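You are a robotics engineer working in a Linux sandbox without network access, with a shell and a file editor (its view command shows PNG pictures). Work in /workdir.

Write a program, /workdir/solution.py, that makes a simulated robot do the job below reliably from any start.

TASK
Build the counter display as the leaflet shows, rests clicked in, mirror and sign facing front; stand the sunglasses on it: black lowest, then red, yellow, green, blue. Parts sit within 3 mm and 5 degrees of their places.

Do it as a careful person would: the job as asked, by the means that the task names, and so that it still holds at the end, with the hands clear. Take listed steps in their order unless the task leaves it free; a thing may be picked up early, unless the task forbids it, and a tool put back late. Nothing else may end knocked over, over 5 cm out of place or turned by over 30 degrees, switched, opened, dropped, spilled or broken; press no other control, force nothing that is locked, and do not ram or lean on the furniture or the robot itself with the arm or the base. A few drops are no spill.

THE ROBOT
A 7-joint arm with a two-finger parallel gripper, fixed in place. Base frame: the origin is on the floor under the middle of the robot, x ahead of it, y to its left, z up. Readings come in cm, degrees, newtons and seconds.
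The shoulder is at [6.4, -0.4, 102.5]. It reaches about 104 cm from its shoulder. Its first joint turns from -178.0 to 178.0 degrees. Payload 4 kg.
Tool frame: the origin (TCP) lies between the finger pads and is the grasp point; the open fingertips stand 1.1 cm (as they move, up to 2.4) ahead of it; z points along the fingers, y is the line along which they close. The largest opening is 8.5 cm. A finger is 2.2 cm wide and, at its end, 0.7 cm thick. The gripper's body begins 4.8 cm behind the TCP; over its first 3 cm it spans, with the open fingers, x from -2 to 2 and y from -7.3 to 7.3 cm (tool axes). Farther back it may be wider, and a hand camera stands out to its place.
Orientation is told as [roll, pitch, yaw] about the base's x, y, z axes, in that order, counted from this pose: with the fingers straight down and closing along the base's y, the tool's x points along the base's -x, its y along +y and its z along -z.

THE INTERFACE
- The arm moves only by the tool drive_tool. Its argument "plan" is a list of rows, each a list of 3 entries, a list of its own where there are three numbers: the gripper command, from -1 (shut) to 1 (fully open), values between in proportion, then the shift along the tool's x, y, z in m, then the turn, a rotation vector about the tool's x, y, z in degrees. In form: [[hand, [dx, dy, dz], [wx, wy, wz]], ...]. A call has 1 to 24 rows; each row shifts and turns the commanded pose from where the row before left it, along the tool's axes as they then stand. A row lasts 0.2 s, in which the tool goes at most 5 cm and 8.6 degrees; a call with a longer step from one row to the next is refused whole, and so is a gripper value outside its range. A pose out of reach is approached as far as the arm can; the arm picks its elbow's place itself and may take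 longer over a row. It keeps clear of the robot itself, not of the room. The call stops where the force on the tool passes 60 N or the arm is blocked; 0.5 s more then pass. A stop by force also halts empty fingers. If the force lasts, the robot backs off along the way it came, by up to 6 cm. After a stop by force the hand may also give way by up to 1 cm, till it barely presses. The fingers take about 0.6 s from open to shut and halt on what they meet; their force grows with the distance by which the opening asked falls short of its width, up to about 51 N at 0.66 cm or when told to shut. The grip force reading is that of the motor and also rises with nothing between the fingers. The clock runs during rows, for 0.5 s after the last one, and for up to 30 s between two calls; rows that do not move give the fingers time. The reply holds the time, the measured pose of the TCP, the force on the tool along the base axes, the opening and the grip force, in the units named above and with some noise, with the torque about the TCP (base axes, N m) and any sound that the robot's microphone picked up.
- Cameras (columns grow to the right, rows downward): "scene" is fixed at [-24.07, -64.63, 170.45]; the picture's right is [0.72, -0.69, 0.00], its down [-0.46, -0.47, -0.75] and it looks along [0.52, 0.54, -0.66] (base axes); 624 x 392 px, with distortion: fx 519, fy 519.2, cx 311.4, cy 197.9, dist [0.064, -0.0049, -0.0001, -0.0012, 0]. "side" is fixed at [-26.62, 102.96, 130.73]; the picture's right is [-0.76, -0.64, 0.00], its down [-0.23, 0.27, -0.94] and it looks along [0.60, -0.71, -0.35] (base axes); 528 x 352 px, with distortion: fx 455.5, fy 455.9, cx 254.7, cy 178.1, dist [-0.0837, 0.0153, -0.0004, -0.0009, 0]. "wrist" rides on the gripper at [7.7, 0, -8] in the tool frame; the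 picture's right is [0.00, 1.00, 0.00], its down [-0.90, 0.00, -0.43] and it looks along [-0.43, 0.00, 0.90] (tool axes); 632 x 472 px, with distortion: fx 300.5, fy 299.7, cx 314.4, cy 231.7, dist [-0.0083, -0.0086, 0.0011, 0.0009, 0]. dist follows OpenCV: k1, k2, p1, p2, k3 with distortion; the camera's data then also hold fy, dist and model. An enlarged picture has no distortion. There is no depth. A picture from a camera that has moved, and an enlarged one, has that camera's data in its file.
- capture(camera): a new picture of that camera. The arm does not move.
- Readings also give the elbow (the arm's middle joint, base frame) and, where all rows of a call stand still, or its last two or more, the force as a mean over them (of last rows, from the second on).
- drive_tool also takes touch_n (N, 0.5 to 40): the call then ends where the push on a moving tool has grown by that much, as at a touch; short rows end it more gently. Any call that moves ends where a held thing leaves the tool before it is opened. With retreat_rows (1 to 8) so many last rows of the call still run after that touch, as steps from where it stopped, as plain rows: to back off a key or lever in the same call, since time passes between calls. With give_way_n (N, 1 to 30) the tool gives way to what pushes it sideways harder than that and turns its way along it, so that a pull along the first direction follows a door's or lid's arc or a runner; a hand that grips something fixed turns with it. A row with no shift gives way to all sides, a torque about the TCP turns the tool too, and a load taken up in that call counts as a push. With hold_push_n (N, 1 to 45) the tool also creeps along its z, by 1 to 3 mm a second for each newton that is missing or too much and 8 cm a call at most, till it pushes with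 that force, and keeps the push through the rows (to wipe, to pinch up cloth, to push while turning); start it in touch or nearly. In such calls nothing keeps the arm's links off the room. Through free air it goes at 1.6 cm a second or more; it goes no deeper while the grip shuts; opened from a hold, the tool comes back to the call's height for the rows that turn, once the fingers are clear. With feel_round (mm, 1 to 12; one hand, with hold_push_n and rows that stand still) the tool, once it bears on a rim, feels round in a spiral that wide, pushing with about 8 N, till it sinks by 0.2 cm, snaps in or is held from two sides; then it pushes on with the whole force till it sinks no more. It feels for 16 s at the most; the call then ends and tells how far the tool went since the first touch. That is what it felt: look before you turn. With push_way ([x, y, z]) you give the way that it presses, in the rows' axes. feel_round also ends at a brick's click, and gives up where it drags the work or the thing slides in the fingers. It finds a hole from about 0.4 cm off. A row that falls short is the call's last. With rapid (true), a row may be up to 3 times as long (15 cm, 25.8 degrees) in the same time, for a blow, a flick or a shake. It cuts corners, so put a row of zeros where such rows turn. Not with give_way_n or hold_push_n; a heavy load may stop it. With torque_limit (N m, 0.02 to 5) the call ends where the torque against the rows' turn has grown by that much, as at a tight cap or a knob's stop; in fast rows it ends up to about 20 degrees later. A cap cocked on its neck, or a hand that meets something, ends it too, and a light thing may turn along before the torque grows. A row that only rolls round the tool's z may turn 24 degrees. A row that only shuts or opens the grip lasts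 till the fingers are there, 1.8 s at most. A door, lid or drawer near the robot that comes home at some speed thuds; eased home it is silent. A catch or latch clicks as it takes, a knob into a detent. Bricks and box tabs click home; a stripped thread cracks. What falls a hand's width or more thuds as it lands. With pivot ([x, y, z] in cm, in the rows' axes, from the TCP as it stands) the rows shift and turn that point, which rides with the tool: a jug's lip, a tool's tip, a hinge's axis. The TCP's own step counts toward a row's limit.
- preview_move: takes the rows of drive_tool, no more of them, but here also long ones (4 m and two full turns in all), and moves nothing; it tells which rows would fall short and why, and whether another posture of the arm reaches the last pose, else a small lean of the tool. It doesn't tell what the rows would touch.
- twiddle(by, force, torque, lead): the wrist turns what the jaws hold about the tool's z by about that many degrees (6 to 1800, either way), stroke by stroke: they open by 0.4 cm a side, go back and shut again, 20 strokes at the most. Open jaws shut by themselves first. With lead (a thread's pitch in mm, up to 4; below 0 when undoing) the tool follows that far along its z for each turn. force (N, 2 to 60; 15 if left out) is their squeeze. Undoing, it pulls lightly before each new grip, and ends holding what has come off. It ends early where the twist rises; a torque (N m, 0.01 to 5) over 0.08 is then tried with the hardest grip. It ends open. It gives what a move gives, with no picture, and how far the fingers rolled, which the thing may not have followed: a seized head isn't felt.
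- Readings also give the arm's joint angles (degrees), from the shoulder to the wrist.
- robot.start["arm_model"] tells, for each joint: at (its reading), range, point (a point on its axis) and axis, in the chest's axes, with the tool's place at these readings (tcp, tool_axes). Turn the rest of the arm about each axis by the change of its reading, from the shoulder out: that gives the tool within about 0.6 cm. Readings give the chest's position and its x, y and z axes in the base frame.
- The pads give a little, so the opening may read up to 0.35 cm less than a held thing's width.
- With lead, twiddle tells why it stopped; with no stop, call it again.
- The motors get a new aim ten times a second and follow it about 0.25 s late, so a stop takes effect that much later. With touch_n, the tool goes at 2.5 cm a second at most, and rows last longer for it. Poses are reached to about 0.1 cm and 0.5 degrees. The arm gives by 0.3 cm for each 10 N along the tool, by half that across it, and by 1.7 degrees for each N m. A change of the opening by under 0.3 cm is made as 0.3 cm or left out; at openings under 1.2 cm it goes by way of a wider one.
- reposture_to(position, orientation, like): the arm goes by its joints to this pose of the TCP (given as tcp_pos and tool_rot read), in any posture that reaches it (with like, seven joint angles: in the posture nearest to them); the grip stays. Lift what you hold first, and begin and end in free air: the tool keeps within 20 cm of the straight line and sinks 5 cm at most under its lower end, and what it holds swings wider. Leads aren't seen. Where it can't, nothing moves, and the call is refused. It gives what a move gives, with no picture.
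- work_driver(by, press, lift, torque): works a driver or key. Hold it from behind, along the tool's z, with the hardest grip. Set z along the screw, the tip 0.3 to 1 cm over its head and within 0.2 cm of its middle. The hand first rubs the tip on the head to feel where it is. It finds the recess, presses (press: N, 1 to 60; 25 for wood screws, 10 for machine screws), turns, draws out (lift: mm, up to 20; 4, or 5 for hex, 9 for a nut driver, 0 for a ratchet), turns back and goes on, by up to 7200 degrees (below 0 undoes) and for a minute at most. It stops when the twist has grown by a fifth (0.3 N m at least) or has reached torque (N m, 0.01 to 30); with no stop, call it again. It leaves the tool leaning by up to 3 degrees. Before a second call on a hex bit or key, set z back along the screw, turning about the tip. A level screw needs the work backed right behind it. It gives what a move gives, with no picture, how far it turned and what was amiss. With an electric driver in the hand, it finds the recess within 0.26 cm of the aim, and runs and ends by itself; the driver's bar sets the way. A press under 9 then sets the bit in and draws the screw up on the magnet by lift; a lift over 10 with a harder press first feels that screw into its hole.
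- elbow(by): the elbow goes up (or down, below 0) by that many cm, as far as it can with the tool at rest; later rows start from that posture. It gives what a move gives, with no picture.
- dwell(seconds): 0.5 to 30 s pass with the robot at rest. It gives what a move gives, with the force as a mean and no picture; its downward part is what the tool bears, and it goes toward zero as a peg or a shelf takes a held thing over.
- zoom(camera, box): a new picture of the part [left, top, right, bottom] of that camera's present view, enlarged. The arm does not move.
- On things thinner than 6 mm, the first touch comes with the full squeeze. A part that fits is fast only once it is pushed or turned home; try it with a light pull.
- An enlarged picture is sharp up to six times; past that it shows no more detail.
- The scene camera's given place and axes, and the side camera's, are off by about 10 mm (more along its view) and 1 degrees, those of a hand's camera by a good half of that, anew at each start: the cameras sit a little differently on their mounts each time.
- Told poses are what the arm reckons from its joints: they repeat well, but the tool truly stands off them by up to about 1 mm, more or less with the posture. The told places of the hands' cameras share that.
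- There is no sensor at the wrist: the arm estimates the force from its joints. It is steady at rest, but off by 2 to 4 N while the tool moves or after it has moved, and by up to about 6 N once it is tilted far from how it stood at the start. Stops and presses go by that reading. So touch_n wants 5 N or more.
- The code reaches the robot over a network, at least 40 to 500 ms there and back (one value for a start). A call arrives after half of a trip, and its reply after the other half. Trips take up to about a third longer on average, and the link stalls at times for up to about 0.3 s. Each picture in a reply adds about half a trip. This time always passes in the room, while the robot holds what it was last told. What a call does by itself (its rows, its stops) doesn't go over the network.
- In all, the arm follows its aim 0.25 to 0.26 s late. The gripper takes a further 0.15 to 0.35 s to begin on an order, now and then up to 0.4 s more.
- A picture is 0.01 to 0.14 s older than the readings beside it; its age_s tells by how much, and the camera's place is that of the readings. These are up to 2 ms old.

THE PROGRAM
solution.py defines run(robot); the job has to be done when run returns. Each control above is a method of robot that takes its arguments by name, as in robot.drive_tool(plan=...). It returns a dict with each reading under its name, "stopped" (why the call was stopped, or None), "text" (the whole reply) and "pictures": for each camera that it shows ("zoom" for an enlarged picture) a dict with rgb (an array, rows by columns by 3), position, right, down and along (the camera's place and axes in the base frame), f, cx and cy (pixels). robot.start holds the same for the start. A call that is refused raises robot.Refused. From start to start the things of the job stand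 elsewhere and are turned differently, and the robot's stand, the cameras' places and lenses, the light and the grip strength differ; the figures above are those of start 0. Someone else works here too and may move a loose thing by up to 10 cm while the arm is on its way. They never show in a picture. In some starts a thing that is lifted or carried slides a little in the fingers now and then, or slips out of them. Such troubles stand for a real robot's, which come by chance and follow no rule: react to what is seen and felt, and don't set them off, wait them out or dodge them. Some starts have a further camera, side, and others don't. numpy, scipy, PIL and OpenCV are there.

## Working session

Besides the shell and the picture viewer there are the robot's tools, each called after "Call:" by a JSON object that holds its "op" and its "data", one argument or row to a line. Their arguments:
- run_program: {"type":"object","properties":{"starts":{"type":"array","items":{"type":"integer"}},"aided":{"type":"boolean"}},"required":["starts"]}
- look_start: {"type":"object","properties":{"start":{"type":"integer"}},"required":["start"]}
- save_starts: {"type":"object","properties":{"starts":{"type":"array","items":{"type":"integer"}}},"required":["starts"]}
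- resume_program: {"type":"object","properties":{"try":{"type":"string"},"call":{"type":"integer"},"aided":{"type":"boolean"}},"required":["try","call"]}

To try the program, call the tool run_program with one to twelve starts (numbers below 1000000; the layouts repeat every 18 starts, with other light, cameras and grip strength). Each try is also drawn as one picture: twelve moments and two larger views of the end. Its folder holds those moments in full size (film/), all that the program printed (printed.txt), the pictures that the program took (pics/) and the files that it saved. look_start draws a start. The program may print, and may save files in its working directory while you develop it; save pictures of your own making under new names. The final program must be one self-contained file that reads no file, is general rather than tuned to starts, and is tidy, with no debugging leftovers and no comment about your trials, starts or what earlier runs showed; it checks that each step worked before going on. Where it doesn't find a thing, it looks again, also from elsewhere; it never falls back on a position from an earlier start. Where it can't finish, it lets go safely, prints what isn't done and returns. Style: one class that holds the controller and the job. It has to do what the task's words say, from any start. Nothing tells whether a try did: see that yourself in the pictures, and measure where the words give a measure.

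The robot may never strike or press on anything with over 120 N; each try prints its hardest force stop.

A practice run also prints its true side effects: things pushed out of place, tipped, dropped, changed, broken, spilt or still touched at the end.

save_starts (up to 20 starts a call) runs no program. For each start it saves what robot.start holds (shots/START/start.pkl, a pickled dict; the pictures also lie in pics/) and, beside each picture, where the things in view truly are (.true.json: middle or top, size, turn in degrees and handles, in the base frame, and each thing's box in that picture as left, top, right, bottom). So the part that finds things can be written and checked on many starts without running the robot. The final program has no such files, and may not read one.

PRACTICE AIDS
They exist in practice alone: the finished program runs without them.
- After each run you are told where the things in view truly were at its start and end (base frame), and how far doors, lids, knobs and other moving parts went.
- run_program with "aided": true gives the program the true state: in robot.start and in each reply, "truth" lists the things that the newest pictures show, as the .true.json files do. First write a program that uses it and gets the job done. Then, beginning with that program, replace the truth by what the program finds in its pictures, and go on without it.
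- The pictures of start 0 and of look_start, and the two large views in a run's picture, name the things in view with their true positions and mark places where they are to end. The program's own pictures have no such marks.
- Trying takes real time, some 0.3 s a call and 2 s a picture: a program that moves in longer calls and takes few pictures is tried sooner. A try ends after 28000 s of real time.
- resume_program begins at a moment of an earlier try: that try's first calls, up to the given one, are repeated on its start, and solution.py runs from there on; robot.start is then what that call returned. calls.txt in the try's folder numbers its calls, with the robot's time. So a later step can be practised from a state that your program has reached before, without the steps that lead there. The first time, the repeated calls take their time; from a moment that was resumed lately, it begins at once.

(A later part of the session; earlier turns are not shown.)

```bash
cd /workdir && wc -l src/*.py devhook.py dv.py pl.py && cat src/a_geo.py src/b_parts.py
```

```text
  157 src/a_geo.py
  216 src/b_parts.py
  294 src/c_vis.py
  258 src/d_ctl.py
  472 src/e_job.py
   64 devhook.py
   52 dv.py
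   29 pl.py
 1542 total
"""Builds the counter display and stands the sunglasses on it.

Lengths are in cm, angles in degrees, poses are 4x4 matrices. The frame of every part has x
toward the back of the display, y to the left and z up when the part is in its place.
"""
import itertools
from types import SimpleNamespace as Record

import cv2
import numpy as np
from scipy.spatial.transform import Rotation

# ---------------------------------------------------------------------------- geometry


def shift(x=0.0, y=0.0, z=0.0):
    pose = np.eye(4)
    pose[:3, 3] = x, y, z
    return pose


def spin(vector):
    """The pose that turns by a rotation vector given in radians."""
    pose = np.eye(4)
    pose[:3, :3] = cv2.Rodrigues(np.array(vector, float))[0]
    return pose


def turn(axis, degrees):
    return spin(np.eye(3)["xyz".index(axis)] * np.radians(degrees))


def about(point, motion):
    """The motion, carried out about a point instead of the origin."""
    return shift(*point) @ motion @ shift(*-np.array(point, float))


def inverse(pose):
    return np.linalg.inv(pose)


def apply(pose, points):
    return np.asarray(points, float) @ pose[:3, :3].T + pose[:3, 3]


def rotation_vector(pose):
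    return Rotation.from_matrix(pose[:3, :3]).as_rotvec()


def difference(a, b):
    """Distance and angle between two poses."""
    angle = np.degrees(np.linalg.norm(rotation_vector(inverse(a) @ b)))
    return np.linalg.norm(a[:3, 3] - b[:3, 3]), angle


def boxes(*spans):
    """Boxes from (x0, x1, y0, y1, z0, z1), each as the matrix that maps the unit cube onto it."""
    result = np.tile(np.eye(4), (len(spans), 1, 1))
    for box, span in zip(result, spans):
        low, high = np.array(span[0::2], float), np.array(span[1::2], float)
        box[:3, :3] = np.diag(np.abs(high - low) / 2)
        box[:3, 3] = (high + low) / 2
    return result


def grown(solids, margin):
    result = solids.copy()
    result[:, :3, :3] *= 1 + margin / np.linalg.norm(solids[:, :3, :3], axis=1, keepdims=True)
    return result


def clearance(bodies, obstacles, limit=2.0):
    """For each set of boxes in bodies, its gap to the obstacles (negative inside), up to limit."""
    gaps = np.full(len(bodies), limit)
    centre, extent = bodies[..., :3, 3], np.abs(bodies[..., :3, :3]).sum(-1)
    middle, size = obstacles[:, :3, 3], np.abs(obstacles[:, :3, :3]).sum(-1)
    low, high = (centre - extent).min((0, 1)) - limit, (centre + extent).max((0, 1)) + limit
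    near = ((middle + size > low) & (middle - size < high)).all(1)
    obstacles, middle, size = obstacles[near], middle[near], size[near]
    apart = np.abs(centre[:, :, None] - middle) - extent[:, :, None] - size
    body, piece, other = np.nonzero((apart < limit).all(-1))
    if len(body):
        a, b = bodies[body, piece, :3].swapaxes(1, 2), obstacles[other, :3].swapaxes(1, 2)
        crossed = np.cross(a[:, :3, None], b[:, None, :3]).reshape(-1, 9, 3)
        axes = np.concatenate([a[:, :3], b[:, :3], crossed], 1)
        axes /= np.maximum(np.linalg.norm(axes, axis=2, keepdims=True), 1e-9)
        spans = np.abs(axes @ np.concatenate([a[:, :3], b[:, :3]], 1).swapaxes(1, 2)).sum(2)
        gap = np.abs((axes * (a[:, 3] - b[:, 3])[:, None]).sum(2)) - spans
        np.minimum.at(gaps, body, np.where(spans > 1e-3, gap, -np.inf).max(1))
    return gaps


def hidden(eye, points, solids, skin=0.03):
    """Which points lie behind one of the solid boxes, seen from the eye."""
    half = np.linalg.norm(solids[:, :3, :3], axis=1)
    axes = solids[:, :3, :3] / half[:, None]
    origin = np.einsum("bi,bij->bj", eye - solids[:, :3, 3], axes)[:, None]
    ray = (points - eye) @ axes
    ray[np.abs(ray) < 1e-9] = 1e-9
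    half = np.maximum(half - skin, 1e-3)[:, None]
    first, second = (-half - origin) / ray, (half - origin) / ray
    enter, leave = np.minimum(first, second).max(2), np.maximum(first, second).min(2)
    return ((enter < leave) & (enter < 1) & (leave > 0)).any(0)


# ---------------------------------------------------------------------------- the hand

DOWN = np.diag([-1.0, 1.0, -1.0, 1.0])


def tip_ahead(width):
    """How far the fingertips stand ahead of the TCP at this opening."""
    return np.sqrt(5.75 ** 2 - (width / 2 - 0.57) ** 2) - 3.32


def hand_boxes(width):
    """The hand at this opening, in the tool frame. The first four boxes are the fingers."""
    def link(start, end, radius, half_x):
        way = end - start
        length = np.linalg.norm(way)
        return (shift(0, *start) @ turn("x", np.degrees(np.arctan2(way[1], way[0])))
                @ boxes((-half_x, half_x, -radius / 2, length + radius / 2, -radius, radius)))

    inner, tip = width / 2, tip_ahead(width)
    pivot = np.array([inner + 0.75, tip - 4.45])
    outer = pivot + (1.8, -0.65)
    swing = 0.8 * (1 - width / 8.5) - 0.13
    knuckle = np.array([3.06 + 3.18 * np.cos(swing), -8.37 + 3.18 * np.sin(swing)])
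    finger = boxes((-1.1, 1.1, inner, inner + 0.7, tip - 3.75, tip),
                   (-1.1, 1.1, inner + 0.7, inner + 1.3, tip - 4.4, tip - 0.65))
    links = np.concatenate([link(pivot + (0.2, 0.7), outer, 0.55, 1.4),
                            link(outer, knuckle, 0.55, 1.2),
                            link(knuckle, np.array([3.06, -8.37]), 0.65, 1.2),
                            link(pivot, np.array([1.32, -7.77]), 0.55, 1.95)])
    body = boxes((-2, 2, -4.2, 4.2, -10.2, -4.8), (-3.75, 3.75, -3.75, 3.75, -14, -8.3),
                 (-5.4, -3.1, -1.5, 1.5, -12.2, -8.3), (3, 7.6, -4.8, 4.8, -16.4, -14.1),
                 (-4.6, 4.6, -4.6, 4.6, -36, -14), (3.7, 9.7, -1.4, 1.4, -11.7, -8.3))
    other = turn("z", 180)
    return np.concatenate([finger, other @ finger, links, other @ links, body])


def attitude(pose):
    """Splits a tool orientation into its lean from the vertical and its turn about it."""
    axis = np.cross([0, 0, -1], pose[:3, 2])
    angle = np.arccos(np.clip(-pose[2, 2], -1, 1))
    lean = axis * angle / max(np.linalg.norm(axis), 1e-9)
    upright = spin(-lean) @ pose @ DOWN
    return lean, np.degrees(np.arctan2(upright[1, 0], upright[0, 0]))


def glide(start, end, shares, extra_turn=0):
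    """Poses on the way between two poses; extra_turn adds whole turns about the vertical."""
    (lean, heading), (new_lean, new_heading) = attitude(start), attitude(end)
    swing = (new_heading - heading + 180) % 360 - 180 + 360 * extra_turn
    return [shift(*(start[:3, 3] + (end[:3, 3] - start[:3, 3]) * share))
            @ spin(lean + (new_lean - lean) * share) @ turn("z", heading + swing * share) @ DOWN
            for share in shares]


# ---------------------------------------------------------------------------- the kit

STEP_RUN, STEP_RISE = 4.8, 2.8
BASE_HEIGHT = 1.6
GLASSES_ORDER = ("black", "red", "yellow", "green", "blue")

# Ranges of brightness, redness and yellowness (see tones), counted from those of the tray.
TINTS = {"wood": [(-1.3, 0.7, -0.06, 0.2, -0.12, 0.35)],
         "teak": [(-1.3, 0.5, 0.065, 0.4, -0.2, 0.5)],
         "white": [(-0.8, 1.5, -0.3, -0.04, -0.55, -0.12)],
         "teal": [(-1.5, 1.5, -2, -0.1, -0.7, -0.12)],
         "black": [(-4, -0.15, -0.32, -0.04, -0.55, -0.15), (-4, -1.15, -0.32, 0.08, -0.55, 0.05)],
         "red": [(-2, 1, 0.4, 4, -0.7, 0.3)], "yellow": [(-1.5, 1, -0.15, 0.35, 0.45, 4)],
         "green": [(-2, 1, -4, -0.35, -0.2, 1)], "blue": [(-2, 1, -4, -0.2, -4, -0.58)]}


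def chain(points):
    points = np.array(points, float)
    return np.stack([points[:-1], points[1:]], 1)


def rectangle(x0, x1, y0, y1, z):
    return chain([(x0, y0, z), (x1, y0, z), (x1, y1, z), (x0, y1, z), (x0, y0, z)])


def box_edges(x0, x1, y0, y1, z0, z1):
    uprights = [((x, y, z0), (x, y, z1)) for x in (x0, x1) for y in (y0, y1)]
    return np.concatenate([rectangle(x0, x1, y0, y1, z0), rectangle(x0, x1, y0, y1, z1), uprights])


def plate_edges(outline, axis, half):
    """The edges of a plate with this outline, whose thickness runs along the given axis."""
    faces = [np.insert(np.array(outline, float), axis, depth, axis=1) for depth in (-half, half)]
    return np.concatenate([chain(face) for face in faces] + [np.stack(faces, 1)])


def mirrored(outline):
    """A closed outline from its half at positive y."""
    return outline + [(-y, z) for y, z in outline[::-1]] + outline[:1]


def model(tint, solids, edges):
    return Record(solids=boxes(*solids), edges=np.concatenate(edges), tint=TINTS[tint])


def base_model():
    rim = [np.array([((-13.9, y, z), (13.9, y, z)), ((x, -8.9, z), (x, 8.9, z))])
           for x, y in ((-14.5, -9.5), (14.5, 9.5)) for z in (0, -BASE_HEIGHT)]
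    slots = [rectangle(-8.66, 11.66, y - 0.44, y + 0.44, 0) for y in (-8.2, 8.2)]
    slots.append(rectangle(-13.69, -13.11, -7.18, 7.18, 0))
    return model("black", [(-14.5, 14.5, -9.5, 9.5, -BASE_HEIGHT, 0)], rim + slots)


def side_model():
    outline, solids = [(-9.4, 0), (-9.4, 1.1), (-13, 1.1)], [(-9.4, 10.6, -0.3, 0.3, 0, 1.2)]
    for step in range(5):
        x, z = -13 + STEP_RUN * step, 2.7 + STEP_RISE * step
        outline += [(x, z), (x + 1.6, z), (x + 1.6, z + 0.85), (x + 1.72, z + 0.97),
                    (x + 3.08, z + 0.97), (x + 3.2, z + 0.85), (x + 3.2, z), (x + STEP_RUN, z)]
        solids += [(x, 13, -0.3, 0.3, 1.1, z), (x + 1.6, x + 3.2, -0.3, 0.3, z - 0.1, z + 0.85)]
    outline += [(11, 18.6), (11.82, 18.6), (11.82, 16.2), (12.18, 16.2), (12.18, 18.6),
                (13, 18.6), (13, 1.1), (10.6, 1.1), (10.6, 0), (-9.4, 0)]
    solids.append((11, 13, -0.3, 0.3, 1.1, 18.6))
    return model("white", solids, [plate_edges(outline, 1, 0.3)])


def shelf_model():
    board, lip = (-1.5, 1.5, -9.5, 9.5, 0, 0.9), (-1.5, -1.24, -7, 7, 0.9, 1.5)
    holes = [rectangle(-0.83, 0.83, y - 0.35, y + 0.35, 0.9) for y in (-8.2, 8.2)]
    holes.append(rectangle(-0.6, 0.4, -0.45, 0.45, 0.9))
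    return model("teak", [board, lip], [box_edges(*board), rectangle(*lip[:4], 1.5)] + holes)


def rest_model():
    pieces = [(0.7, 1, -1.4, 1.4, 0, 4.2), (-1, 0.7, -0.6, 0.6, 0, 1.9),
              (-0.48, 0.48, -0.4, 0.4, -0.7, 0)]
    return model("black", pieces, [box_edges(*piece) for piece in pieces])


def sign_model():
    plate = (-0.15, 0.15, -7, 7, 0, 3.4)
    return model("teal", [plate], [box_edges(*plate)])


def mirror_model():
    outline = mirrored([(7.82, 0), (7.82, 1), (8.58, 1), (8.58, 0), (9.5, 0), (9.5, 10.2),
                        (9.27, 10.77), (8.7, 11)])
    return model("black", [(-0.15, 0.15, -9.5, 9.5, 0, 11)], [plate_edges(outline, 0, 0.15)])


def glasses_model():
    outline = np.array(mirrored([
        (0, 3.5), (0.62, 3.35), (0.9, 2.2), (1.33, 0.85), (1.85, 0.26), (2.7, 0.03), (4.2, 0),
        (5.45, 0.2), (6.0, 0.62), (6.3, 1.55), (6.45, 3.45), (6.8, 3.45), (6.8, 4.25),
        (6.4, 4.25), (6.1, 4.6), (5.1, 4.8), (3.3, 4.82), (1.5, 4.77), (0.9, 4.6), (0.65, 4.2),
        (0, 4.2)]))
    frame = plate_edges(outline, 0, 0.2)
    frame[..., 0] += 0.0135 * frame[..., 1] ** 2 - 0.35
    lenses = [(-0.5, -0.15, 1.1 * s, 3.8 * s, 0.2, 4.7) for s in (-1, 1)]
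    lenses += [(-0.2, 0.15, 3.8 * s, 6.1 * s, 0.4, 4.6) for s in (-1, 1)]
    return model("black", lenses + [(0.55, 1.0, -6.6, 6.6, 3.4, 4.1)], [frame])


def tray_model():
    """The tray that the kit comes on, with its holders; the origin is under the base."""
    holders = [(-13.2, 12, y - 1.1, y + 1.1, 0, 1.15) for y in (-13.7, 13.7)]
    holders += [(13.4, 15.6, 20, 36, 0, 1.0), (13.4, 15.6, -39, -18, 0, 2.2)]
    sockets = []
    for x in range(-15, 10, 6):
        holders += [(x - 1.4, x + 1.4, -39.5, -36.5, 0, 0.9),
                    (x + 1.03, x + 1.3, -26.6, -23.8, 0, 4.2),
                    (x - 0.7, x + 1.03, -25.75, -24.65, 0, 1.8),
                    (x - 1.0, x - 0.75, -31.2, -19.2, 0, 0.6)]
        sockets.append(rectangle(x - 0.55, x + 0.55, -38.48, -37.52, 0.9))
    pieces = holders + [(-17.5, 16.5, -40.4, 40.4, -0.9, 0)]
    return model("wood", pieces, [box_edges(*piece) for piece in pieces] + sockets)


def moved(shape, pose):
    """The shape as seen from a frame in which it has this pose."""
    return Record(solids=pose @ shape.solids, edges=apply(pose, shape.edges), tint=shape.tint)


BASE_SEAT = shift(0, 0, BASE_HEIGHT)
BASE, TRAY = moved(base_model(), BASE_SEAT), tray_model()

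# The table, the leaflet that leans behind the tray, and the neighbouring work, in the tray's frame.
SURROUNDINGS = np.concatenate([
    boxes((-21, 40, -50, 50, -10, -0.9), (-25, 40, 45, 120, -10, 12), (-40, 40, -120, -52, -10, 30)),
    shift(17.1) @ turn("y", 14.6) @ boxes((0, 3, -5, 90, -1, 30))])


def grips(closing, width, point, depth, leans, cost=0.0):
    """Grips that close along an axis of the part. The fingers lean about that axis, and end at
    some depth past the point."""
    frames = [(lean, shift(*point) @ turn(closing, lean) @ turn("z", heading) @ DOWN)
              for lean in leans for heading in ((0, 180) if closing == "y" else (90, 270))]
    return [Record(width=width, cost=cost + abs(lean) / 12, contact=apply(frame, (0, 0, depth / 2)),
                   pose=frame @ shift(0, 0, depth - tip_ahead(width))) for lean, frame in frames]


def watched(choices, ends):
    """Makes those grips dearer in which the hand's camera sees neither of the part's ends."""
    for grip in choices:
        x, _, z = apply(inverse(grip.pose), ends).T
        bearing = np.degrees(np.arctan2(7.7 - x, z + 8))
        grip.cost += 0 if ((bearing > -8) & (bearing < 29)).any() else 4
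    return choices


def side_grips():
    return [grip for grip in grips("y", 0.6, (3.8, 0, 11.1), 3, (0, -10, -20)) if grip.pose[0, 0] < 0]


def shelf_grips():
    return watched([grip for y in (0, -2.5, 2.5, -5, 5) for lean in range(-40, 41, 10)
                    for grip in grips("x", 3, (0, y, 0.22 + 1.1 * abs(np.sin(np.radians(lean)))), 0,
                                      [lean], abs(y) / 3)], [(0, -8.2, 0.9), (0, 8.2, 0.9)])


def rest_grips():
    block = [grip for lean, z in ((0, 0.8), (-10, 0.92), (-20, 1.08), (-32, 1.25), (-45, 1.25),
                                  (-58, 1.0), (-72, 0.95), (-90, 0.95))
             for grip in grips("y", 1.2, (0.58 - 1.1 * np.cos(np.radians(lean)), 0, z), 0, [lean])]
    edges = grips("y", 2.8, (0.85, 0, 2.3), 0.9, (0, -20, 20, 35, 45, 55, 70, 90), 3)
    faces = grips("x", 0.3, (0.85, 0, 3.4), 0.6, (0, -30, 30, -45, 45, -60, 60, -90, 90), 5)
    return block + edges + faces


def plate_grips(half, height, places):
    return watched([grip for y in places
                    for grip in grips("x", 0.3, (0, y, height), 1.5, range(-48, 49, 12), abs(y) / 4)],
                   [(0, -half, height), (0, half, height)])


def glasses_grips():
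    return [grip for y in (-3.6, 3.6) for grip in grips("x", 1.3, (0.25, y, 4.8), 2.1, (0, -10, 10))]


def kind(shape, grips, entry, caught, lift, homes=(), stances=(), spread=1.6, play=0, nose=0,
         pick_tilts=(0,), place_tilts=(0,), slack=(0.05, 0.05, 0.03, 0.2, 0.2, 0.3)):
    """What there is to know of one kind of part.

    entry, caught: the heights over its seat at which it meets the seat, and is safely in it.
    lift: how far it is drawn up from where it was taken; spread: how much wider the fingers open.
    homes: its places in the tray's holders; stances: the ways it can lie on a flat top.
    play: how far it tilts in its holder; nose: the height of the point that enters its seat first.
    pick_tilts, place_tilts: the tilts toward the robot at which it may be taken and set in.
    slack: how far it can move in its seat.
    """
    return Record(**locals())


ROW = range(-15, 10, 6)
KINDS = {
    "side": kind(side_model(), side_grips(), entry=1.1, caught=0.8, lift=2.0, spread=2.0,
                 homes=[shift(-0.2, y, 0.1) for y in (13.7, -13.7)], slack=(0.1, 0.05, 0.03, 0.7, 0.1, 0.2)),
    "shelf": kind(shelf_model(), shelf_grips(), entry=1.0, caught=0.75, lift=1.6, stances=[np.eye(4)]),
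    "rest": kind(rest_model(), rest_grips(), entry=0.7, caught=0.5, lift=1.6,
                 homes=[shift(x, -38, 0.9) for x in ROW],
                 stances=[shift(-1.8, 0, 1) @ turn("y", 90), shift(1.8, 0, 1) @ turn("y", -90)]),
    "sign": kind(sign_model(), plate_grips(7, 3.4, (0, -2.5, 2.5, -5, 5)), entry=1.1, caught=0.85, lift=1.8,
                 homes=[shift(14.5, 28, 0.1)], spread=2.0, play=3, pick_tilts=(0, 3, 6, 9, 12),
                 slack=(0.05, 0.15, 0.03, 0.2, 2, 0.3)),
    "mirror": kind(mirror_model(), plate_grips(9.5, 11, (0, -3, 3, -5.5, 5.5, -7.8, 7.8)), entry=3.4,
                   caught=2.2, lift=2.8, homes=[shift(14.5, -28.5, 0.1)], spread=2.0, play=2, nose=1,
                   pick_tilts=(0, 2, 4), place_tilts=(0, 2, 4, 7, 10, 13, 16, 19), slack=(0.05, 0.1, 0.03, 0.2, 1, 0.3)),
    "glasses": kind(glasses_model(), glasses_grips(), entry=1.9, caught=0.4, lift=2.6, play=6,
                    homes=[shift(x - 0.3, -25.2, 0) @ turn("y", 4) for x in ROW], pick_tilts=(2, 6),
                    place_tilts=(3, 9, 15, 19, 22, 25, 28), slack=(0.15, 0.3, 0.05, 0.5, 3, 1.5))}

# The places to fill, in the leaflet's order.
PLACES = ([("side", 0), ("side", 1)] + [(name, step) for name in ("shelf", "rest") for step in range(5)]
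          + [("sign", 0), ("mirror", 0)] + [("glasses", step) for step in range(5)])
```

```bash
cd /workdir && cat src/c_vis.py
```

```text
# ---------------------------------------------------------------------------- vision

CELL = 0.25
CORNERS = np.array(list(itertools.product((-1, 1), (-1, 1), (-1, 1), [1])))
INNER = np.array(list(itertools.product((-0.6, 0, 0.6), repeat=3)))
RIMS = np.linspace(*box_edges(-1, 1, -1, 1, -1, 1).swapaxes(0, 1), 9).reshape(-1, 3)


def camera_pose(picture):
    axes = np.array([picture["right"], picture["down"], picture["along"]]).T
    pose = shift(*picture["position"])
    pose[:3, :3] = Rotation.from_matrix(axes).as_matrix()
    return pose


def make_view(picture, hand, wood):
    """A pinhole picture, ready for measuring, with the hand's boxes and the tray's colour."""
    told = camera_pose(picture)
    return Record(rgb=picture["rgb"], told=told, pose=told, f=picture["f"], hand=hand, wood=wood,
                  smooth=cv2.GaussianBlur(picture["rgb"].astype(np.float32), (0, 0), 0.8),
                  centre=np.array([picture["cx"], picture["cy"]]))


def tones(rgb):
    """Brightness, redness and yellowness as logarithms. Shadows hardly change the last two, and
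    highlights on wood hardly change the redness."""
    red, green, blue = np.moveaxis(np.log(rgb + 6), -1, 0)
    return np.stack([(red + green + blue) / 3, red - 1.5 * green + 0.5 * blue, green - blue], -1)


def likeness(rgb, tint, wood):
    """How well colours match a tint, from 0 to 1."""
    relative = tones(rgb) - wood
    inside = [np.minimum(relative - span[0::2], span[1::2] - relative) / (0.3, 0.04, 0.1) for span in tint]
    return np.clip(np.min(inside, -1).max(0) + 0.5, 0, 1)


def project(view, points):
    """Pixels and depths of points."""
    local = (points - view.pose[:3, 3]) @ view.pose[:3, :3]
    depth = np.maximum(local[..., 2], 0.1)
    return local[..., :2] / depth[..., None] * view.f + view.centre, depth


def in_picture(view, pixels, border=3):
    size = np.array(view.rgb.shape[1::-1])
    return ((pixels > border) & (pixels < size - 1 - border)).all(-1)


def sample(image, pixels):
    return cv2.remap(image, pixels.astype(np.float32), None, cv2.INTER_LINEAR,
                     borderMode=cv2.BORDER_REPLICATE)


def visible(view, points, solids):
    pixels, depth = project(view, points)
    seen = in_picture(view, pixels) & (depth > 3)
    seen[seen] = ~hidden(view.pose[:3, 3], points[seen], np.concatenate([solids, view.hand]))
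    return seen


def edge_samples(view, shape, pose, solids, spacing=6):
    """Points on the visible edges of a shape, in its frame, with their edges' directions."""
    ends, depth = project(view, apply(pose, shape.edges))
    length = np.linalg.norm(ends[:, 1] - ends[:, 0], axis=1)
    counts = np.where((length > 5) & (depth > 1).any(1), np.clip(length / spacing, 1, 250), 0)
    counts = counts.astype(int)
    edge = np.repeat(np.arange(len(counts)), counts)
    share = (np.arange(len(edge)) - np.repeat(np.cumsum(counts) - counts, counts) + 0.5)
    way = shape.edges[edge, 1] - shape.edges[edge, 0]
    points = shape.edges[edge, 0] + way * (share / counts[edge])[:, None]
    seen = visible(view, apply(pose, points), np.concatenate([solids, pose @ shape.solids]))
    return points[seen], way[seen] / np.linalg.norm(way[seen], axis=1, keepdims=True)


def edge_candidates(view, shape, pose, solids, reach):
    """For points on a shape's edges, the picture's edges within reach that border on its tint."""
    points, ways = edge_samples(view, shape, pose, solids)
    if not len(points):
        return None
    pixels, depth = project(view, apply(pose, points))
    along = project(view, apply(pose, points + 0.01 * ways))[0] - pixels
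    along /= np.maximum(np.linalg.norm(along, axis=1, keepdims=True), 1e-9)
    across = along[:, ::-1] * (-1, 1)
    span = int(np.clip(reach * view.f / np.median(depth), 3, 70)) + 3
    steps = np.arange(-span, span + 1)
    line = pixels[:, None] + steps[:, None] * across[:, None]
    profile = sum(sample(view.smooth, line + offset * along[:, None])
                  for offset in (-2.4, -1.2, 0, 1.2, 2.4)) / 5
    slope = np.linalg.norm(profile[:, 3:-1] - profile[:, 1:-3], axis=2) / 2
    before, here, after = slope[:, :-2], slope[:, 1:-1], slope[:, 2:]
    contrast = (here - 2 * np.percentile(slope, 30)) / (profile[:, 3:-3].mean(2) + 25)
    peak = (here > before) & (here >= after) & (contrast > 0.008)
    offsets = steps[3:-3] + 0.5 * (before - after) / np.minimum(before - 2 * here + after, -1e-9)
    strength = np.where(peak, np.clip(contrast / 0.08, 0.05, 1) ** 0.7, 0)
    if view.wood is not None:
        match = likeness(profile, shape.tint, view.wood)
        left, right = np.maximum(match[:, :-6], match[:, 1:-5]), np.maximum(match[:, 5:-1], match[:, 6:])
        eye, aside = view.pose[:3, 3], across @ view.pose[:3, :2].T * (2 * depth / view.f)[:, None]
        body = [hidden(eye, 2 * (apply(pose, points) + way) - eye, pose @ shape.solids, 0)[:, None]
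                for way in (-aside, aside)]
        outline = np.where(body[0], left * (1 - 0.75 * right), right * (1 - 0.75 * left))
        strength *= 0.04 + 0.96 * np.where(body[0] == body[1], np.maximum(left, right), outline)
    return Record(view=view, points=points, pixels=pixels, across=across, strength=strength,
                  offsets=np.where(peak, offsets, 0), scale=depth / view.f)


def edge_pull(found, pose, blur):
    """Normal equations for a small move of the shape (first six) and of the camera (last six),
    and for each edge point how well an edge of the picture bears it out."""
    view = found.view
    world = apply(pose, found.points)
    pixels, depth = project(view, world)
    miss = found.offsets - ((pixels - found.pixels) * found.across).sum(1)[:, None]
    sigma = np.maximum(blur / found.scale, 0.9)[:, None]
    share = found.strength * np.exp(-0.5 * (miss / sigma) ** 2)
    share /= share.sum(1, keepdims=True) + 0.12
    weight = share.sum(1)
    normal = np.c_[found.across, -((pixels - view.centre) * found.across).sum(1) / view.f]
    own = normal @ view.pose[:3, :3].T @ pose[:3, :3]
    local = (world - view.pose[:3, 3]) @ view.pose[:3, :3]
    slopes = np.c_[own, np.cross(found.points, own), -normal, -np.cross(local, normal)]
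    trust = 0.15 / (0.05 ** 2 + found.scale ** 2 + blur ** 2)
    pull = (share * miss).sum(1) * depth / view.f
    return slopes.T @ (slopes * (weight * trust)[:, None]), slopes.T @ (pull * trust), weight


def twist(vector):
    return shift(*vector[:3]) @ spin(vector[3:])


def untwist(pose):
    return np.r_[pose[:3, 3], rotation_vector(pose)]


def stiffness(play, frame=np.eye(4)):
    """The information matrix of a guess that may be off by so many cm and degrees, along and
    about the axes of a frame that is given in the guess's own."""
    back = inverse(frame)
    change = np.kron(np.eye(2), back[:3, :3])
    change[:3, 3:] = np.cross(back[:3, 3], back[:3, :3].T).T
    return change.T @ np.diag(1 / np.r_[play[:3], np.radians(play[3:])] ** 2) @ change


def level_stiffness(play, shape, pose):
    """The same, with the play counted along level axes through the middle of the shape."""
    middle = apply(pose, shape.edges.reshape(-1, 3)).mean(0)
    return stiffness(play, inverse(pose) @ shift(*middle))


def gather(views, shapes, pose, solids, reach):
    found = [edge_candidates(view, shape, pose, solids, reach) for view in views for shape in shapes]
    return [item for item in found if item]


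def fit(views, shapes, guess, prior, solids, reach=0.4):
    """The pose near the guess at which the shapes' edges lie on those of the pictures, with the
    share of visible edge that was found and the number of visible edge points."""
    pose = guess
    for distance in (reach, min(reach, max(reach / 2.5, 0.2)), 0.1):
        found = gather(views, shapes, pose, solids, distance)
        if not found:
            return Record(pose=guess, support=0.0, count=0)
        for blur in np.geomspace(distance / 2, distance / 5, 6):
            pulls = [edge_pull(item, pose, blur) for item in found]
            information = prior + sum(pull[0][:6, :6] for pull in pulls)
            push = sum(pull[1][:6] for pull in pulls) - prior @ untwist(inverse(guess) @ pose)
            pose = pose @ twist(np.linalg.solve(information, push))
    weights = np.concatenate([pull[2] for pull in pulls])
    return Record(pose=pose, support=weights.mean(), count=len(weights))


def calibrate(views, shapes, guess, solids, mount, reaches, rise):
    """Finds the camera's true seat on the hand, and the pose of level shapes whose height is
    known to within rise, from several views."""
    pose, pulls = guess, []
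    prior = np.diag(1 / np.r_[5, 5, rise, np.radians([0.01, 0.01, 5]), [0.4] * 3, np.radians([0.6] * 3)] ** 2)
    for distance in reaches:
        for view in views:
            view.pose = view.told @ mount
        found = gather(views, shapes, pose, solids, distance)
        for blur in np.geomspace(distance / 2, distance / 5, 6):
            pulls = [edge_pull(item, pose, blur) for item in found]
            offset = np.r_[untwist(inverse(guess) @ pose), untwist(mount)]
            step = np.linalg.solve(prior + sum(pull[0] for pull in pulls),
                                   sum(pull[1] for pull in pulls) - prior @ offset)
            pose, mount = pose @ twist(step[:6]), mount @ twist(step[6:])
            for view in views:
                view.pose = view.told @ mount
    return pose, mount, np.concatenate([pull[2] for pull in pulls] + [[0]]).mean()


def on_plane(view, pixels, height):
    """Where the rays through these pixels meet the level plane at this height."""
    rays = np.c_[(pixels - view.centre) / view.f, np.ones(len(pixels))] @ view.pose[:3, :3].T
    eye = view.pose[:3, 3]
    return eye + rays * ((height - eye[2]) / np.minimum(rays[:, 2], -0.05))[:, None]


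def base_guesses(view):
    """Poses of the dark, colourless rectangles in a view that have the base's proportions."""
    bright, _, yellow = np.moveaxis(tones(cv2.GaussianBlur(view.smooth, (0, 0), 1.5)), -1, 0)
    eye, guesses = view.pose[:3, 3], []
    for darker, paler in itertools.product((0.35, 0.6, 0.85), (0.12, 0.25)):
        mask = (bright < np.percentile(bright, 70) - darker) & (yellow < np.percentile(yellow, 90) - paler)
        mask = cv2.morphologyEx(mask.astype(np.uint8), cv2.MORPH_OPEN, np.ones((5, 5), np.uint8))
        for contour in cv2.findContours(mask, cv2.RETR_EXTERNAL, cv2.CHAIN_APPROX_NONE)[0]:
            pixels = contour[:, 0].astype(float)
            if cv2.contourArea(contour) < 3000 or not in_picture(view, pixels).all():
                continue
            flat = on_plane(view, pixels, eye[2] - 50)[:, :2].astype(np.float32)
            middle, size, angle = cv2.minAreaRect(flat)
            if not 1.35 < max(size) / min(size) < 1.75 or cv2.contourArea(flat) < 0.8 * np.prod(size):
                continue
            angle = (angle + (90 if size[0] < size[1] else 0) + 90) % 180 - 90
            centre = eye + (np.r_[middle, eye[2] - 50] - eye) * np.sqrt(29 * 19 / np.prod(size))
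            guesses.append(shift(*centre) @ turn("z", angle))
    return guesses


def plan_view(views, frame, height, tint, solids):
    """A map of how well the level plane at this height in the frame matches the tint, leaving out
    what the solids hide or cover. Gives the map, the weights and the place of each cell."""
    cells = np.stack(np.meshgrid(np.arange(-24, 22, CELL), np.arange(-52, 52, CELL), [height],
                                 indexing="ij"), -1)[:, :, 0]
    total, weight = np.zeros((2,) + cells.shape[:2], np.float32)
    for view in views:
        pixels, depth = project(view, apply(frame, cells))
        free = np.ones(view.rgb.shape[:2], np.float32)
        for corners in np.concatenate([solids, view.hand])[:, :3] @ CORNERS.T:
            outline, distance = project(view, corners.T)
            if distance.min() > 1:
                cv2.fillConvexPoly(free, cv2.convexHull(outline.round().astype(np.int32)), 0)
        seen = sample(free, pixels) * in_picture(view, pixels) * (view.f / depth) ** 2
        total += seen * likeness(sample(view.smooth, pixels), tint, view.wood)
        weight += seen
    return total / np.maximum(weight, 1e-6), weight > 0, cells


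def flat_guesses(views, frame, shape, stances, solids, floor=0.0, limit=12):
    """Poses, in the frame, at which a part that lies on the floor would fill a patch of its tint."""
    peaks = []
    for stance in stances:
        corners = (stance @ shape.solids)[:, :3] @ CORNERS.T
        match, seen, cells = plan_view(views, frame, floor + 0.55 * corners[:, 2].max(), shape.tint, solids)
        match = np.where(seen, match, 0.25).astype(np.float32)
        radius = np.linalg.norm(corners[:, :2], axis=1).max()
        half = int(radius / CELL) + 4
        best, angles = np.zeros_like(match), np.zeros_like(match)
        for angle in np.linspace(0, 360, 4 * int(2.5 * radius + 2), endpoint=False):
            inside = np.zeros((2 * half + 1,) * 2, np.uint8)
            for box in turn("z", angle)[:2, :3] @ corners:
                outline = (16 * (box.T[:, ::-1] / CELL + half)).astype(np.int32)
                cv2.fillConvexPoly(inside, cv2.convexHull(outline), 1, shift=4)
            ring = cv2.dilate(inside, np.ones((5, 5), np.uint8)) - inside
            score = cv2.filter2D(match, -1, inside / inside.sum() - 0.6 * ring / ring.sum())
            angles[score > best] = angle
            best = np.maximum(best, score)
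        top = (best == cv2.dilate(best, np.ones((9, 9), np.uint8))) & (best > 0.3)
        peaks += [(best[cell], shift(*cells[cell][:2], floor) @ turn("z", angles[cell]), stance)
                  for cell in zip(*np.nonzero(top))]
    peaks.sort(key=lambda peak: -peak[0])
    return [[spot @ turn("z", flip) @ stance for flip in (0, 180)] for _, spot, stance in peaks[:limit]]


def tint_at(view, points, tint):
    if not len(points):
        return np.zeros(0)
    return likeness(sample(view.smooth, project(view, points)[0][None])[0], tint, view.wood)


def surplus(views, shape, pose, rival, solids):
    """The evidence for a pose against a rival: the tint where only this pose would show the part."""
    points = np.concatenate([apply(pose @ box, RIMS) for box in grown(shape.solids, -0.06)])
    score = 0.0
    for view in views:
        eye = view.pose[:3, 3]
        own = visible(view, points, solids) & ~hidden(eye, 2 * points - eye, rival @ shape.solids, -0.07)
        score += (tint_at(view, points[own], shape.tint) - 0.5).sum()
    return score


def filling(views, shape, pose, solids):
    """How well the pictures show the shape's tint where its body would be."""
    points = np.concatenate([apply(pose @ box, INNER) for box in shape.solids])
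    bulk = np.repeat(np.abs(np.linalg.det(shape.solids)), len(INNER))
    total = weight = 0.0
    for view in views:
        seen = visible(view, points, solids)
        total += tint_at(view, points[seen], shape.tint) @ bulk[seen]
        weight += bulk[seen].sum()
    return total / max(weight, 1e-9)
```

```bash
cd /workdir && cat src/d_ctl.py
```

```text
# ---------------------------------------------------------------------------- the job


class DisplayBuilder:
    """Drives the arm, keeps track of the parts by sight, and builds the display."""

    def __init__(self, robot):
        self.robot = robot
        self.heard = ""
        self.read(robot.start)
        self.opening = self.width
        self.arm = robot.start["arm_model"]
        self.chest = shift(*robot.start["chest position"])
        self.chest[:3, :3] = np.array(robot.start["chest axes"]).T
        points = apply(self.chest, self.arm["point"])
        self.shoulder = np.r_[points[0, :2], points[1, 2]]
        self.upper_arm = np.linalg.norm(points[3] - points[1])
        self.forearm = np.linalg.norm(points[5] - points[3])
        self.hand_length = np.linalg.norm(apply(self.chest, self.arm["tcp"]) - points[5])
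        picture = robot.start["pictures"]["wrist"]
        self.lens = Record(f=picture["f"], centre=np.array([picture["cx"], picture["cy"]]),
                           size=np.array(picture["rgb"].shape[1::-1]),
                           seat=inverse(self.tool) @ camera_pose(picture))
        self.mount = np.eye(4)
        self.wood = None
        self.tray = None
        self.room = np.zeros((0, 4, 4))
        self.parts = []
        for name, number in PLACES:
            colour = GLASSES_ORDER[number] if name == "glasses" else None
            shape = Record(**vars(KINDS[name].shape))
            shape.tint = TINTS.get(colour, shape.tint)
            self.parts.append(Record(name=name, colour=colour, kind=KINDS[name], shape=shape,
                                     pose=None, place=None, failed=[]))
        self.held = None
        self.built = {}

    # ------------------------------------------------------------------------ the arm

    def read(self, reply):
        """Takes over the readings of a reply. Out of contact, the tool is where it is aimed."""
        self.tool = shift(*reply["tcp_pos"])
        self.tool[:3, :3] = Rotation.from_euler("xyz", reply["tool_rot"], degrees=True).as_matrix()
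        self.aim = self.tool = self.tool @ DOWN
        self.width = reply["width"]
        self.force = np.array(reply["force"])
        self.joints = np.array(reply["joint angles"])
        self.stopped = reply.get("stopped")
        lines = reply.get("text", "").splitlines()
        self.fell_short = any(line.startswith("out of reach") for line in lines)
        self.heard += " ".join(line for line in lines if line.startswith("heard"))

    def posture(self, poses):
        """For tool poses, with the elbow up: the room left before the arm's limits (negative
        where it can't get there), the wrist's bend and the last joint's angle."""
        poses = np.array(poses)
        way = poses[:, :3, 2]
        span = poses[:, :3, 3] - self.hand_length * way - self.shoulder
        length = np.linalg.norm(span, axis=1, keepdims=True)
        ahead = span / length
        up = (0, 0, 1) - ahead * ahead[:, 2:]
        up /= np.linalg.norm(up, axis=1, keepdims=True)
        near = (length ** 2 + self.upper_arm ** 2 - self.forearm ** 2) / (2 * length)
        elbow = near * ahead + np.sqrt(np.maximum(self.upper_arm ** 2 - near ** 2, 0)) * up
        forward = (elbow * span)[:, :2].sum(1) / np.linalg.norm(span[:, :2], axis=1)
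        forearm = span - elbow
        forearm /= np.linalg.norm(forearm, axis=1, keepdims=True)
        bend = np.degrees(np.arccos(np.clip((forearm * way).sum(1), -1, 1)))
        roll = np.degrees(np.arctan2((forearm * poses[:, :3, 1]).sum(1),
                                     (forearm * poses[:, :3, 0]).sum(1)))
        room = np.min([self.upper_arm + self.forearm - 0.7 - length[:, 0], length[:, 0] - 27,
                       (112 - bend) / 2, (bend - 12) / 2, forward - 3], axis=0)
        return room, bend, roll

    def eased(self, pose):
        """The pose, leaned about the TCP just enough to be in reach."""
        if self.posture([pose])[0][0] >= 0:
            return pose
        out = pose[:3, 3] - self.shoulder
        axis = np.cross(out, (0, 0, 1)) / np.linalg.norm(out[:2])
        angles = np.radians(sorted(np.arange(-40, 60, 0.5), key=abs))
        poses = np.tile(pose, (len(angles), 1, 1))
        poses[:, :3, :3] = Rotation.from_rotvec(angles[:, None] * axis).as_matrix() @ pose[:3, :3]
        return poses[np.argmax(np.minimum(self.posture(poses)[0], 0))]

    def run_rows(self, poses, **guards):
        """Leads the tool through the poses, one row each. Tells whether it went all the way."""
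        grip = float(np.clip(self.opening / 4.25 - 1, -1, 1))
        poses = list(poses) + [poses[-1]]
        for first in range(0, len(poses), 24):
            batch = poses[first:first + 24]
            steps = [inverse(a) @ b for a, b in zip([self.aim] + batch, batch)]
            plan = [[grip, (step[:3, 3] / 100).tolist(), np.degrees(rotation_vector(step)).tolist()]
                    for step in steps]
            self.read(self.robot.drive_tool(plan=plan, **guards))
            if self.stopped or self.fell_short:
                return False
            if first + 24 < len(poses):
                self.aim = batch[-1]
        return True

    def follow(self, path, pace=4.0, **guards):
        """Goes along a path of poses at this pace (cm a row), starting and ending gently."""
        path = [self.aim] + list(path)
        costs = [max(distance, angle / 1.8) for distance, angle in map(difference, path, path[1:])]
        marks = np.r_[0, np.cumsum(costs)]
        stops, done = [], 0.0
        while done < marks[-1] - 1e-6 or not stops:
            done = min(marks[-1], done + min(pace, 1.2 + done, 0.8 + (marks[-1] - done) / 2))
            stops.append(done)
        poses = []
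        for stop in stops:
            index = int(np.clip(np.searchsorted(marks, stop) - 1, 0, len(costs) - 1))
            share = (stop - marks[index]) / costs[index] if costs[index] > 1e-9 else 1.0
            start, end = path[index], path[index + 1]
            pose = start @ spin(rotation_vector(inverse(start) @ end) * share)
            pose[:3, 3] = start[:3, 3] + (end[:3, 3] - start[:3, 3]) * share
            poses.append(pose)
        return self.run_rows(poses, **guards)

    def settle(self, pose):
        """Takes out what is left between the tool and a pose that it has been sent to."""
        for _ in range(2):
            distance, angle = difference(self.tool, pose)
            if distance < 0.07 and angle < 0.3:
                break
            self.follow([pose], pace=1.0)

    def set_opening(self, opening):
        aim, self.opening = self.aim, opening
        if self.run_rows([aim]):
            self.aim = aim

    def joints_for(self, pose):
        """Joint angles that put the tool at this pose with the elbow up."""
        span = pose[:3, 3] - self.hand_length * pose[:3, 2] - self.shoulder
        _, bend, roll = self.posture([pose])
        length, a, b = np.linalg.norm(span), self.upper_arm, self.forearm
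        lift = np.arccos(span[2] / length) - np.arccos((a * a + length ** 2 - b * b) / (2 * a * length))
        fold = np.pi - np.arccos((a * a + b * b - length ** 2) / (2 * a * b))
        return np.array([np.degrees(np.arctan2(span[1], span[0])), np.degrees(lift), 0,
                         np.degrees(fold), 0, bend[0], np.clip(roll[0], -170, 170)])

    def straighten(self, pose):
        """Goes to an upright pose in free air with the elbow up and the wrist unwound."""
        angles = Rotation.from_matrix((pose @ DOWN)[:3, :3]).as_euler("xyz", degrees=True)
        try:
            self.read(self.robot.reposture_to(position=pose[:3, 3].tolist(), orientation=angles.tolist(),
                                              like=self.joints_for(pose).tolist()))
        except self.robot.Refused:
            self.travel(pose)

    def lift(self, height, **guards):
        return self.follow([self.eased(shift(0, 0, height) @ self.aim)], **guards)

    def unload(self, free):
        """Backs off until the tool bears no more than it did in free air."""
        for _ in range(4):
            load = self.force[2] - free[2]
            if load < 3.5:
                break
            self.lift((load - 1) / 24, pace=0.5)

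    # ------------------------------------------------------------------------ the room

    def pose_of(self, part):
        """A part's pose is kept in the tray's frame, or in the tool's while it is held."""
        return (self.tool if part is self.held else self.tray) @ part.pose

    def put(self, part, pose):
        part.pose = inverse(self.tool if part is self.held else self.tray) @ pose

    def solids(self, without=None):
        """The boxes of all things whose place is known, but for one part."""
        if self.tray is None:
            return self.room
        return np.concatenate([self.room, self.tray @ TRAY.solids, self.tray @ BASE.solids]
                              + [self.pose_of(part) @ part.shape.solids for part in self.parts
                                 if part.pose is not None and part is not without])

    def gaps(self, poses, limit=2.0):
        """How far the hand, and what it holds, would be from everything else at these poses."""
        body = hand_boxes(max(self.width, self.opening))
        if self.held:
            body = np.concatenate([body, self.held.pose @ self.held.shape.solids])
        return clearance(np.array(poses)[:, None] @ body, self.solids(self.held), limit)

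    def route(self, goal, height, back):
        """A path to the goal: up to a height, drawn back toward the robot, across, and down."""
        corners = [self.aim]
        for pose in (self.aim, goal):
            if height or back:
                corners.append(shift(-back, 0, max(height - pose[2, 3], 0)) @ pose)
        corners.append(goal)
        best = None
        for extra in (0, 1, -1):
            path = []
            for index, (start, end) in enumerate(zip(corners, corners[1:])):
                turns = extra if index == len(corners) // 2 - 1 else 0
                distance, angle = difference(start, end)
                count = int(max(distance / 1.5, (angle + 360 * abs(turns)) / 5)) + 1
                path += glide(start, end, np.arange(1, count + 1) / count, turns)
            path = [self.eased(pose) for pose in path[:-1]] + [goal]
            roll = np.unwrap(np.r_[self.joints[6], self.posture([self.aim] + path)[2]], period=360)[1:]
            strain = np.abs(np.diff(roll)).sum() + 3 * max(abs(roll[-1]) - 165, 0)
            strain += 1000 * (np.abs(roll[1:]).max() > max(200, abs(roll[0]) + 5))
            if best is None or strain < best[0]:
                best = strain, path
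            if strain < 120:
                break
        return best[1]

    def travel(self, goal):
        """Goes to the goal by the shortest of some routes that keeps clear of the room."""
        ends = self.gaps([self.aim, goal])
        floor = (goal if self.tray is None else self.tray)[2, 3]
        low = max(self.aim[2, 3], goal[2, 3])
        choices = [(0, 0)] + sorted(((max(low, floor + 10) + rise, back) for rise in (0, 4, 9, 15, 22, 30)
                                     for back in (0, 6, 14)), key=lambda choice: choice[0] + 0.7 * choice[1])
        best = None
        for height, back in choices:
            path = self.route(goal, height, back)
            points = np.array(path)[:, :3, 3]
            wanted = np.minimum(ends[0] + 0.15 * np.linalg.norm(points - self.aim[:3, 3], axis=1),
                                ends[1] + 0.15 * np.linalg.norm(points - goal[:3, 3], axis=1))
            spare = (self.gaps(path) - np.minimum(wanted - 0.15, 1.8)).min()
            spare = min(spare, self.posture(path)[0].min() + 0.5)
            if best is None or spare > best[0]:
                best = spare, path
            if spare >= 0:
                break
        arrived = self.follow(best[1])
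        if arrived and max(np.divide(difference(self.tool, goal), (0.3, 1.0))) > 1:
            arrived = self.follow([goal])
        return arrived

    # ------------------------------------------------------------------------ looking

    def look(self, points=None, margin=1.0):
        """A picture from the hand's camera, enlarged to what it can see of these points."""
        size = self.lens.size
        low, extent = np.zeros(2), size.astype(float)
        if points is not None:
            camera = Record(pose=self.tool @ self.lens.seat @ self.mount, **vars(self.lens))
            pixels, depth = project(camera, np.reshape(points, (-1, 3)))
            border = (margin * self.lens.f / depth)[:, None]
            first = np.clip((pixels - border).min(0), 0, size)
            last = np.clip((pixels + border).max(0), 0, size)
            extent = size * np.clip(((last - first) / size).max(), 0.2, 1)
            low = np.clip((first + last - extent) / 2, 0, size - extent)
        box = np.r_[low, low + extent].round().astype(int).tolist()
        picture = self.robot.zoom(camera="wrist", box=box)["pictures"]["zoom"]
        view = make_view(picture, self.tool @ grown(hand_boxes(self.width)[:13], 0.15), self.wood)
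        view.pose = view.told @ self.mount
        return view
```

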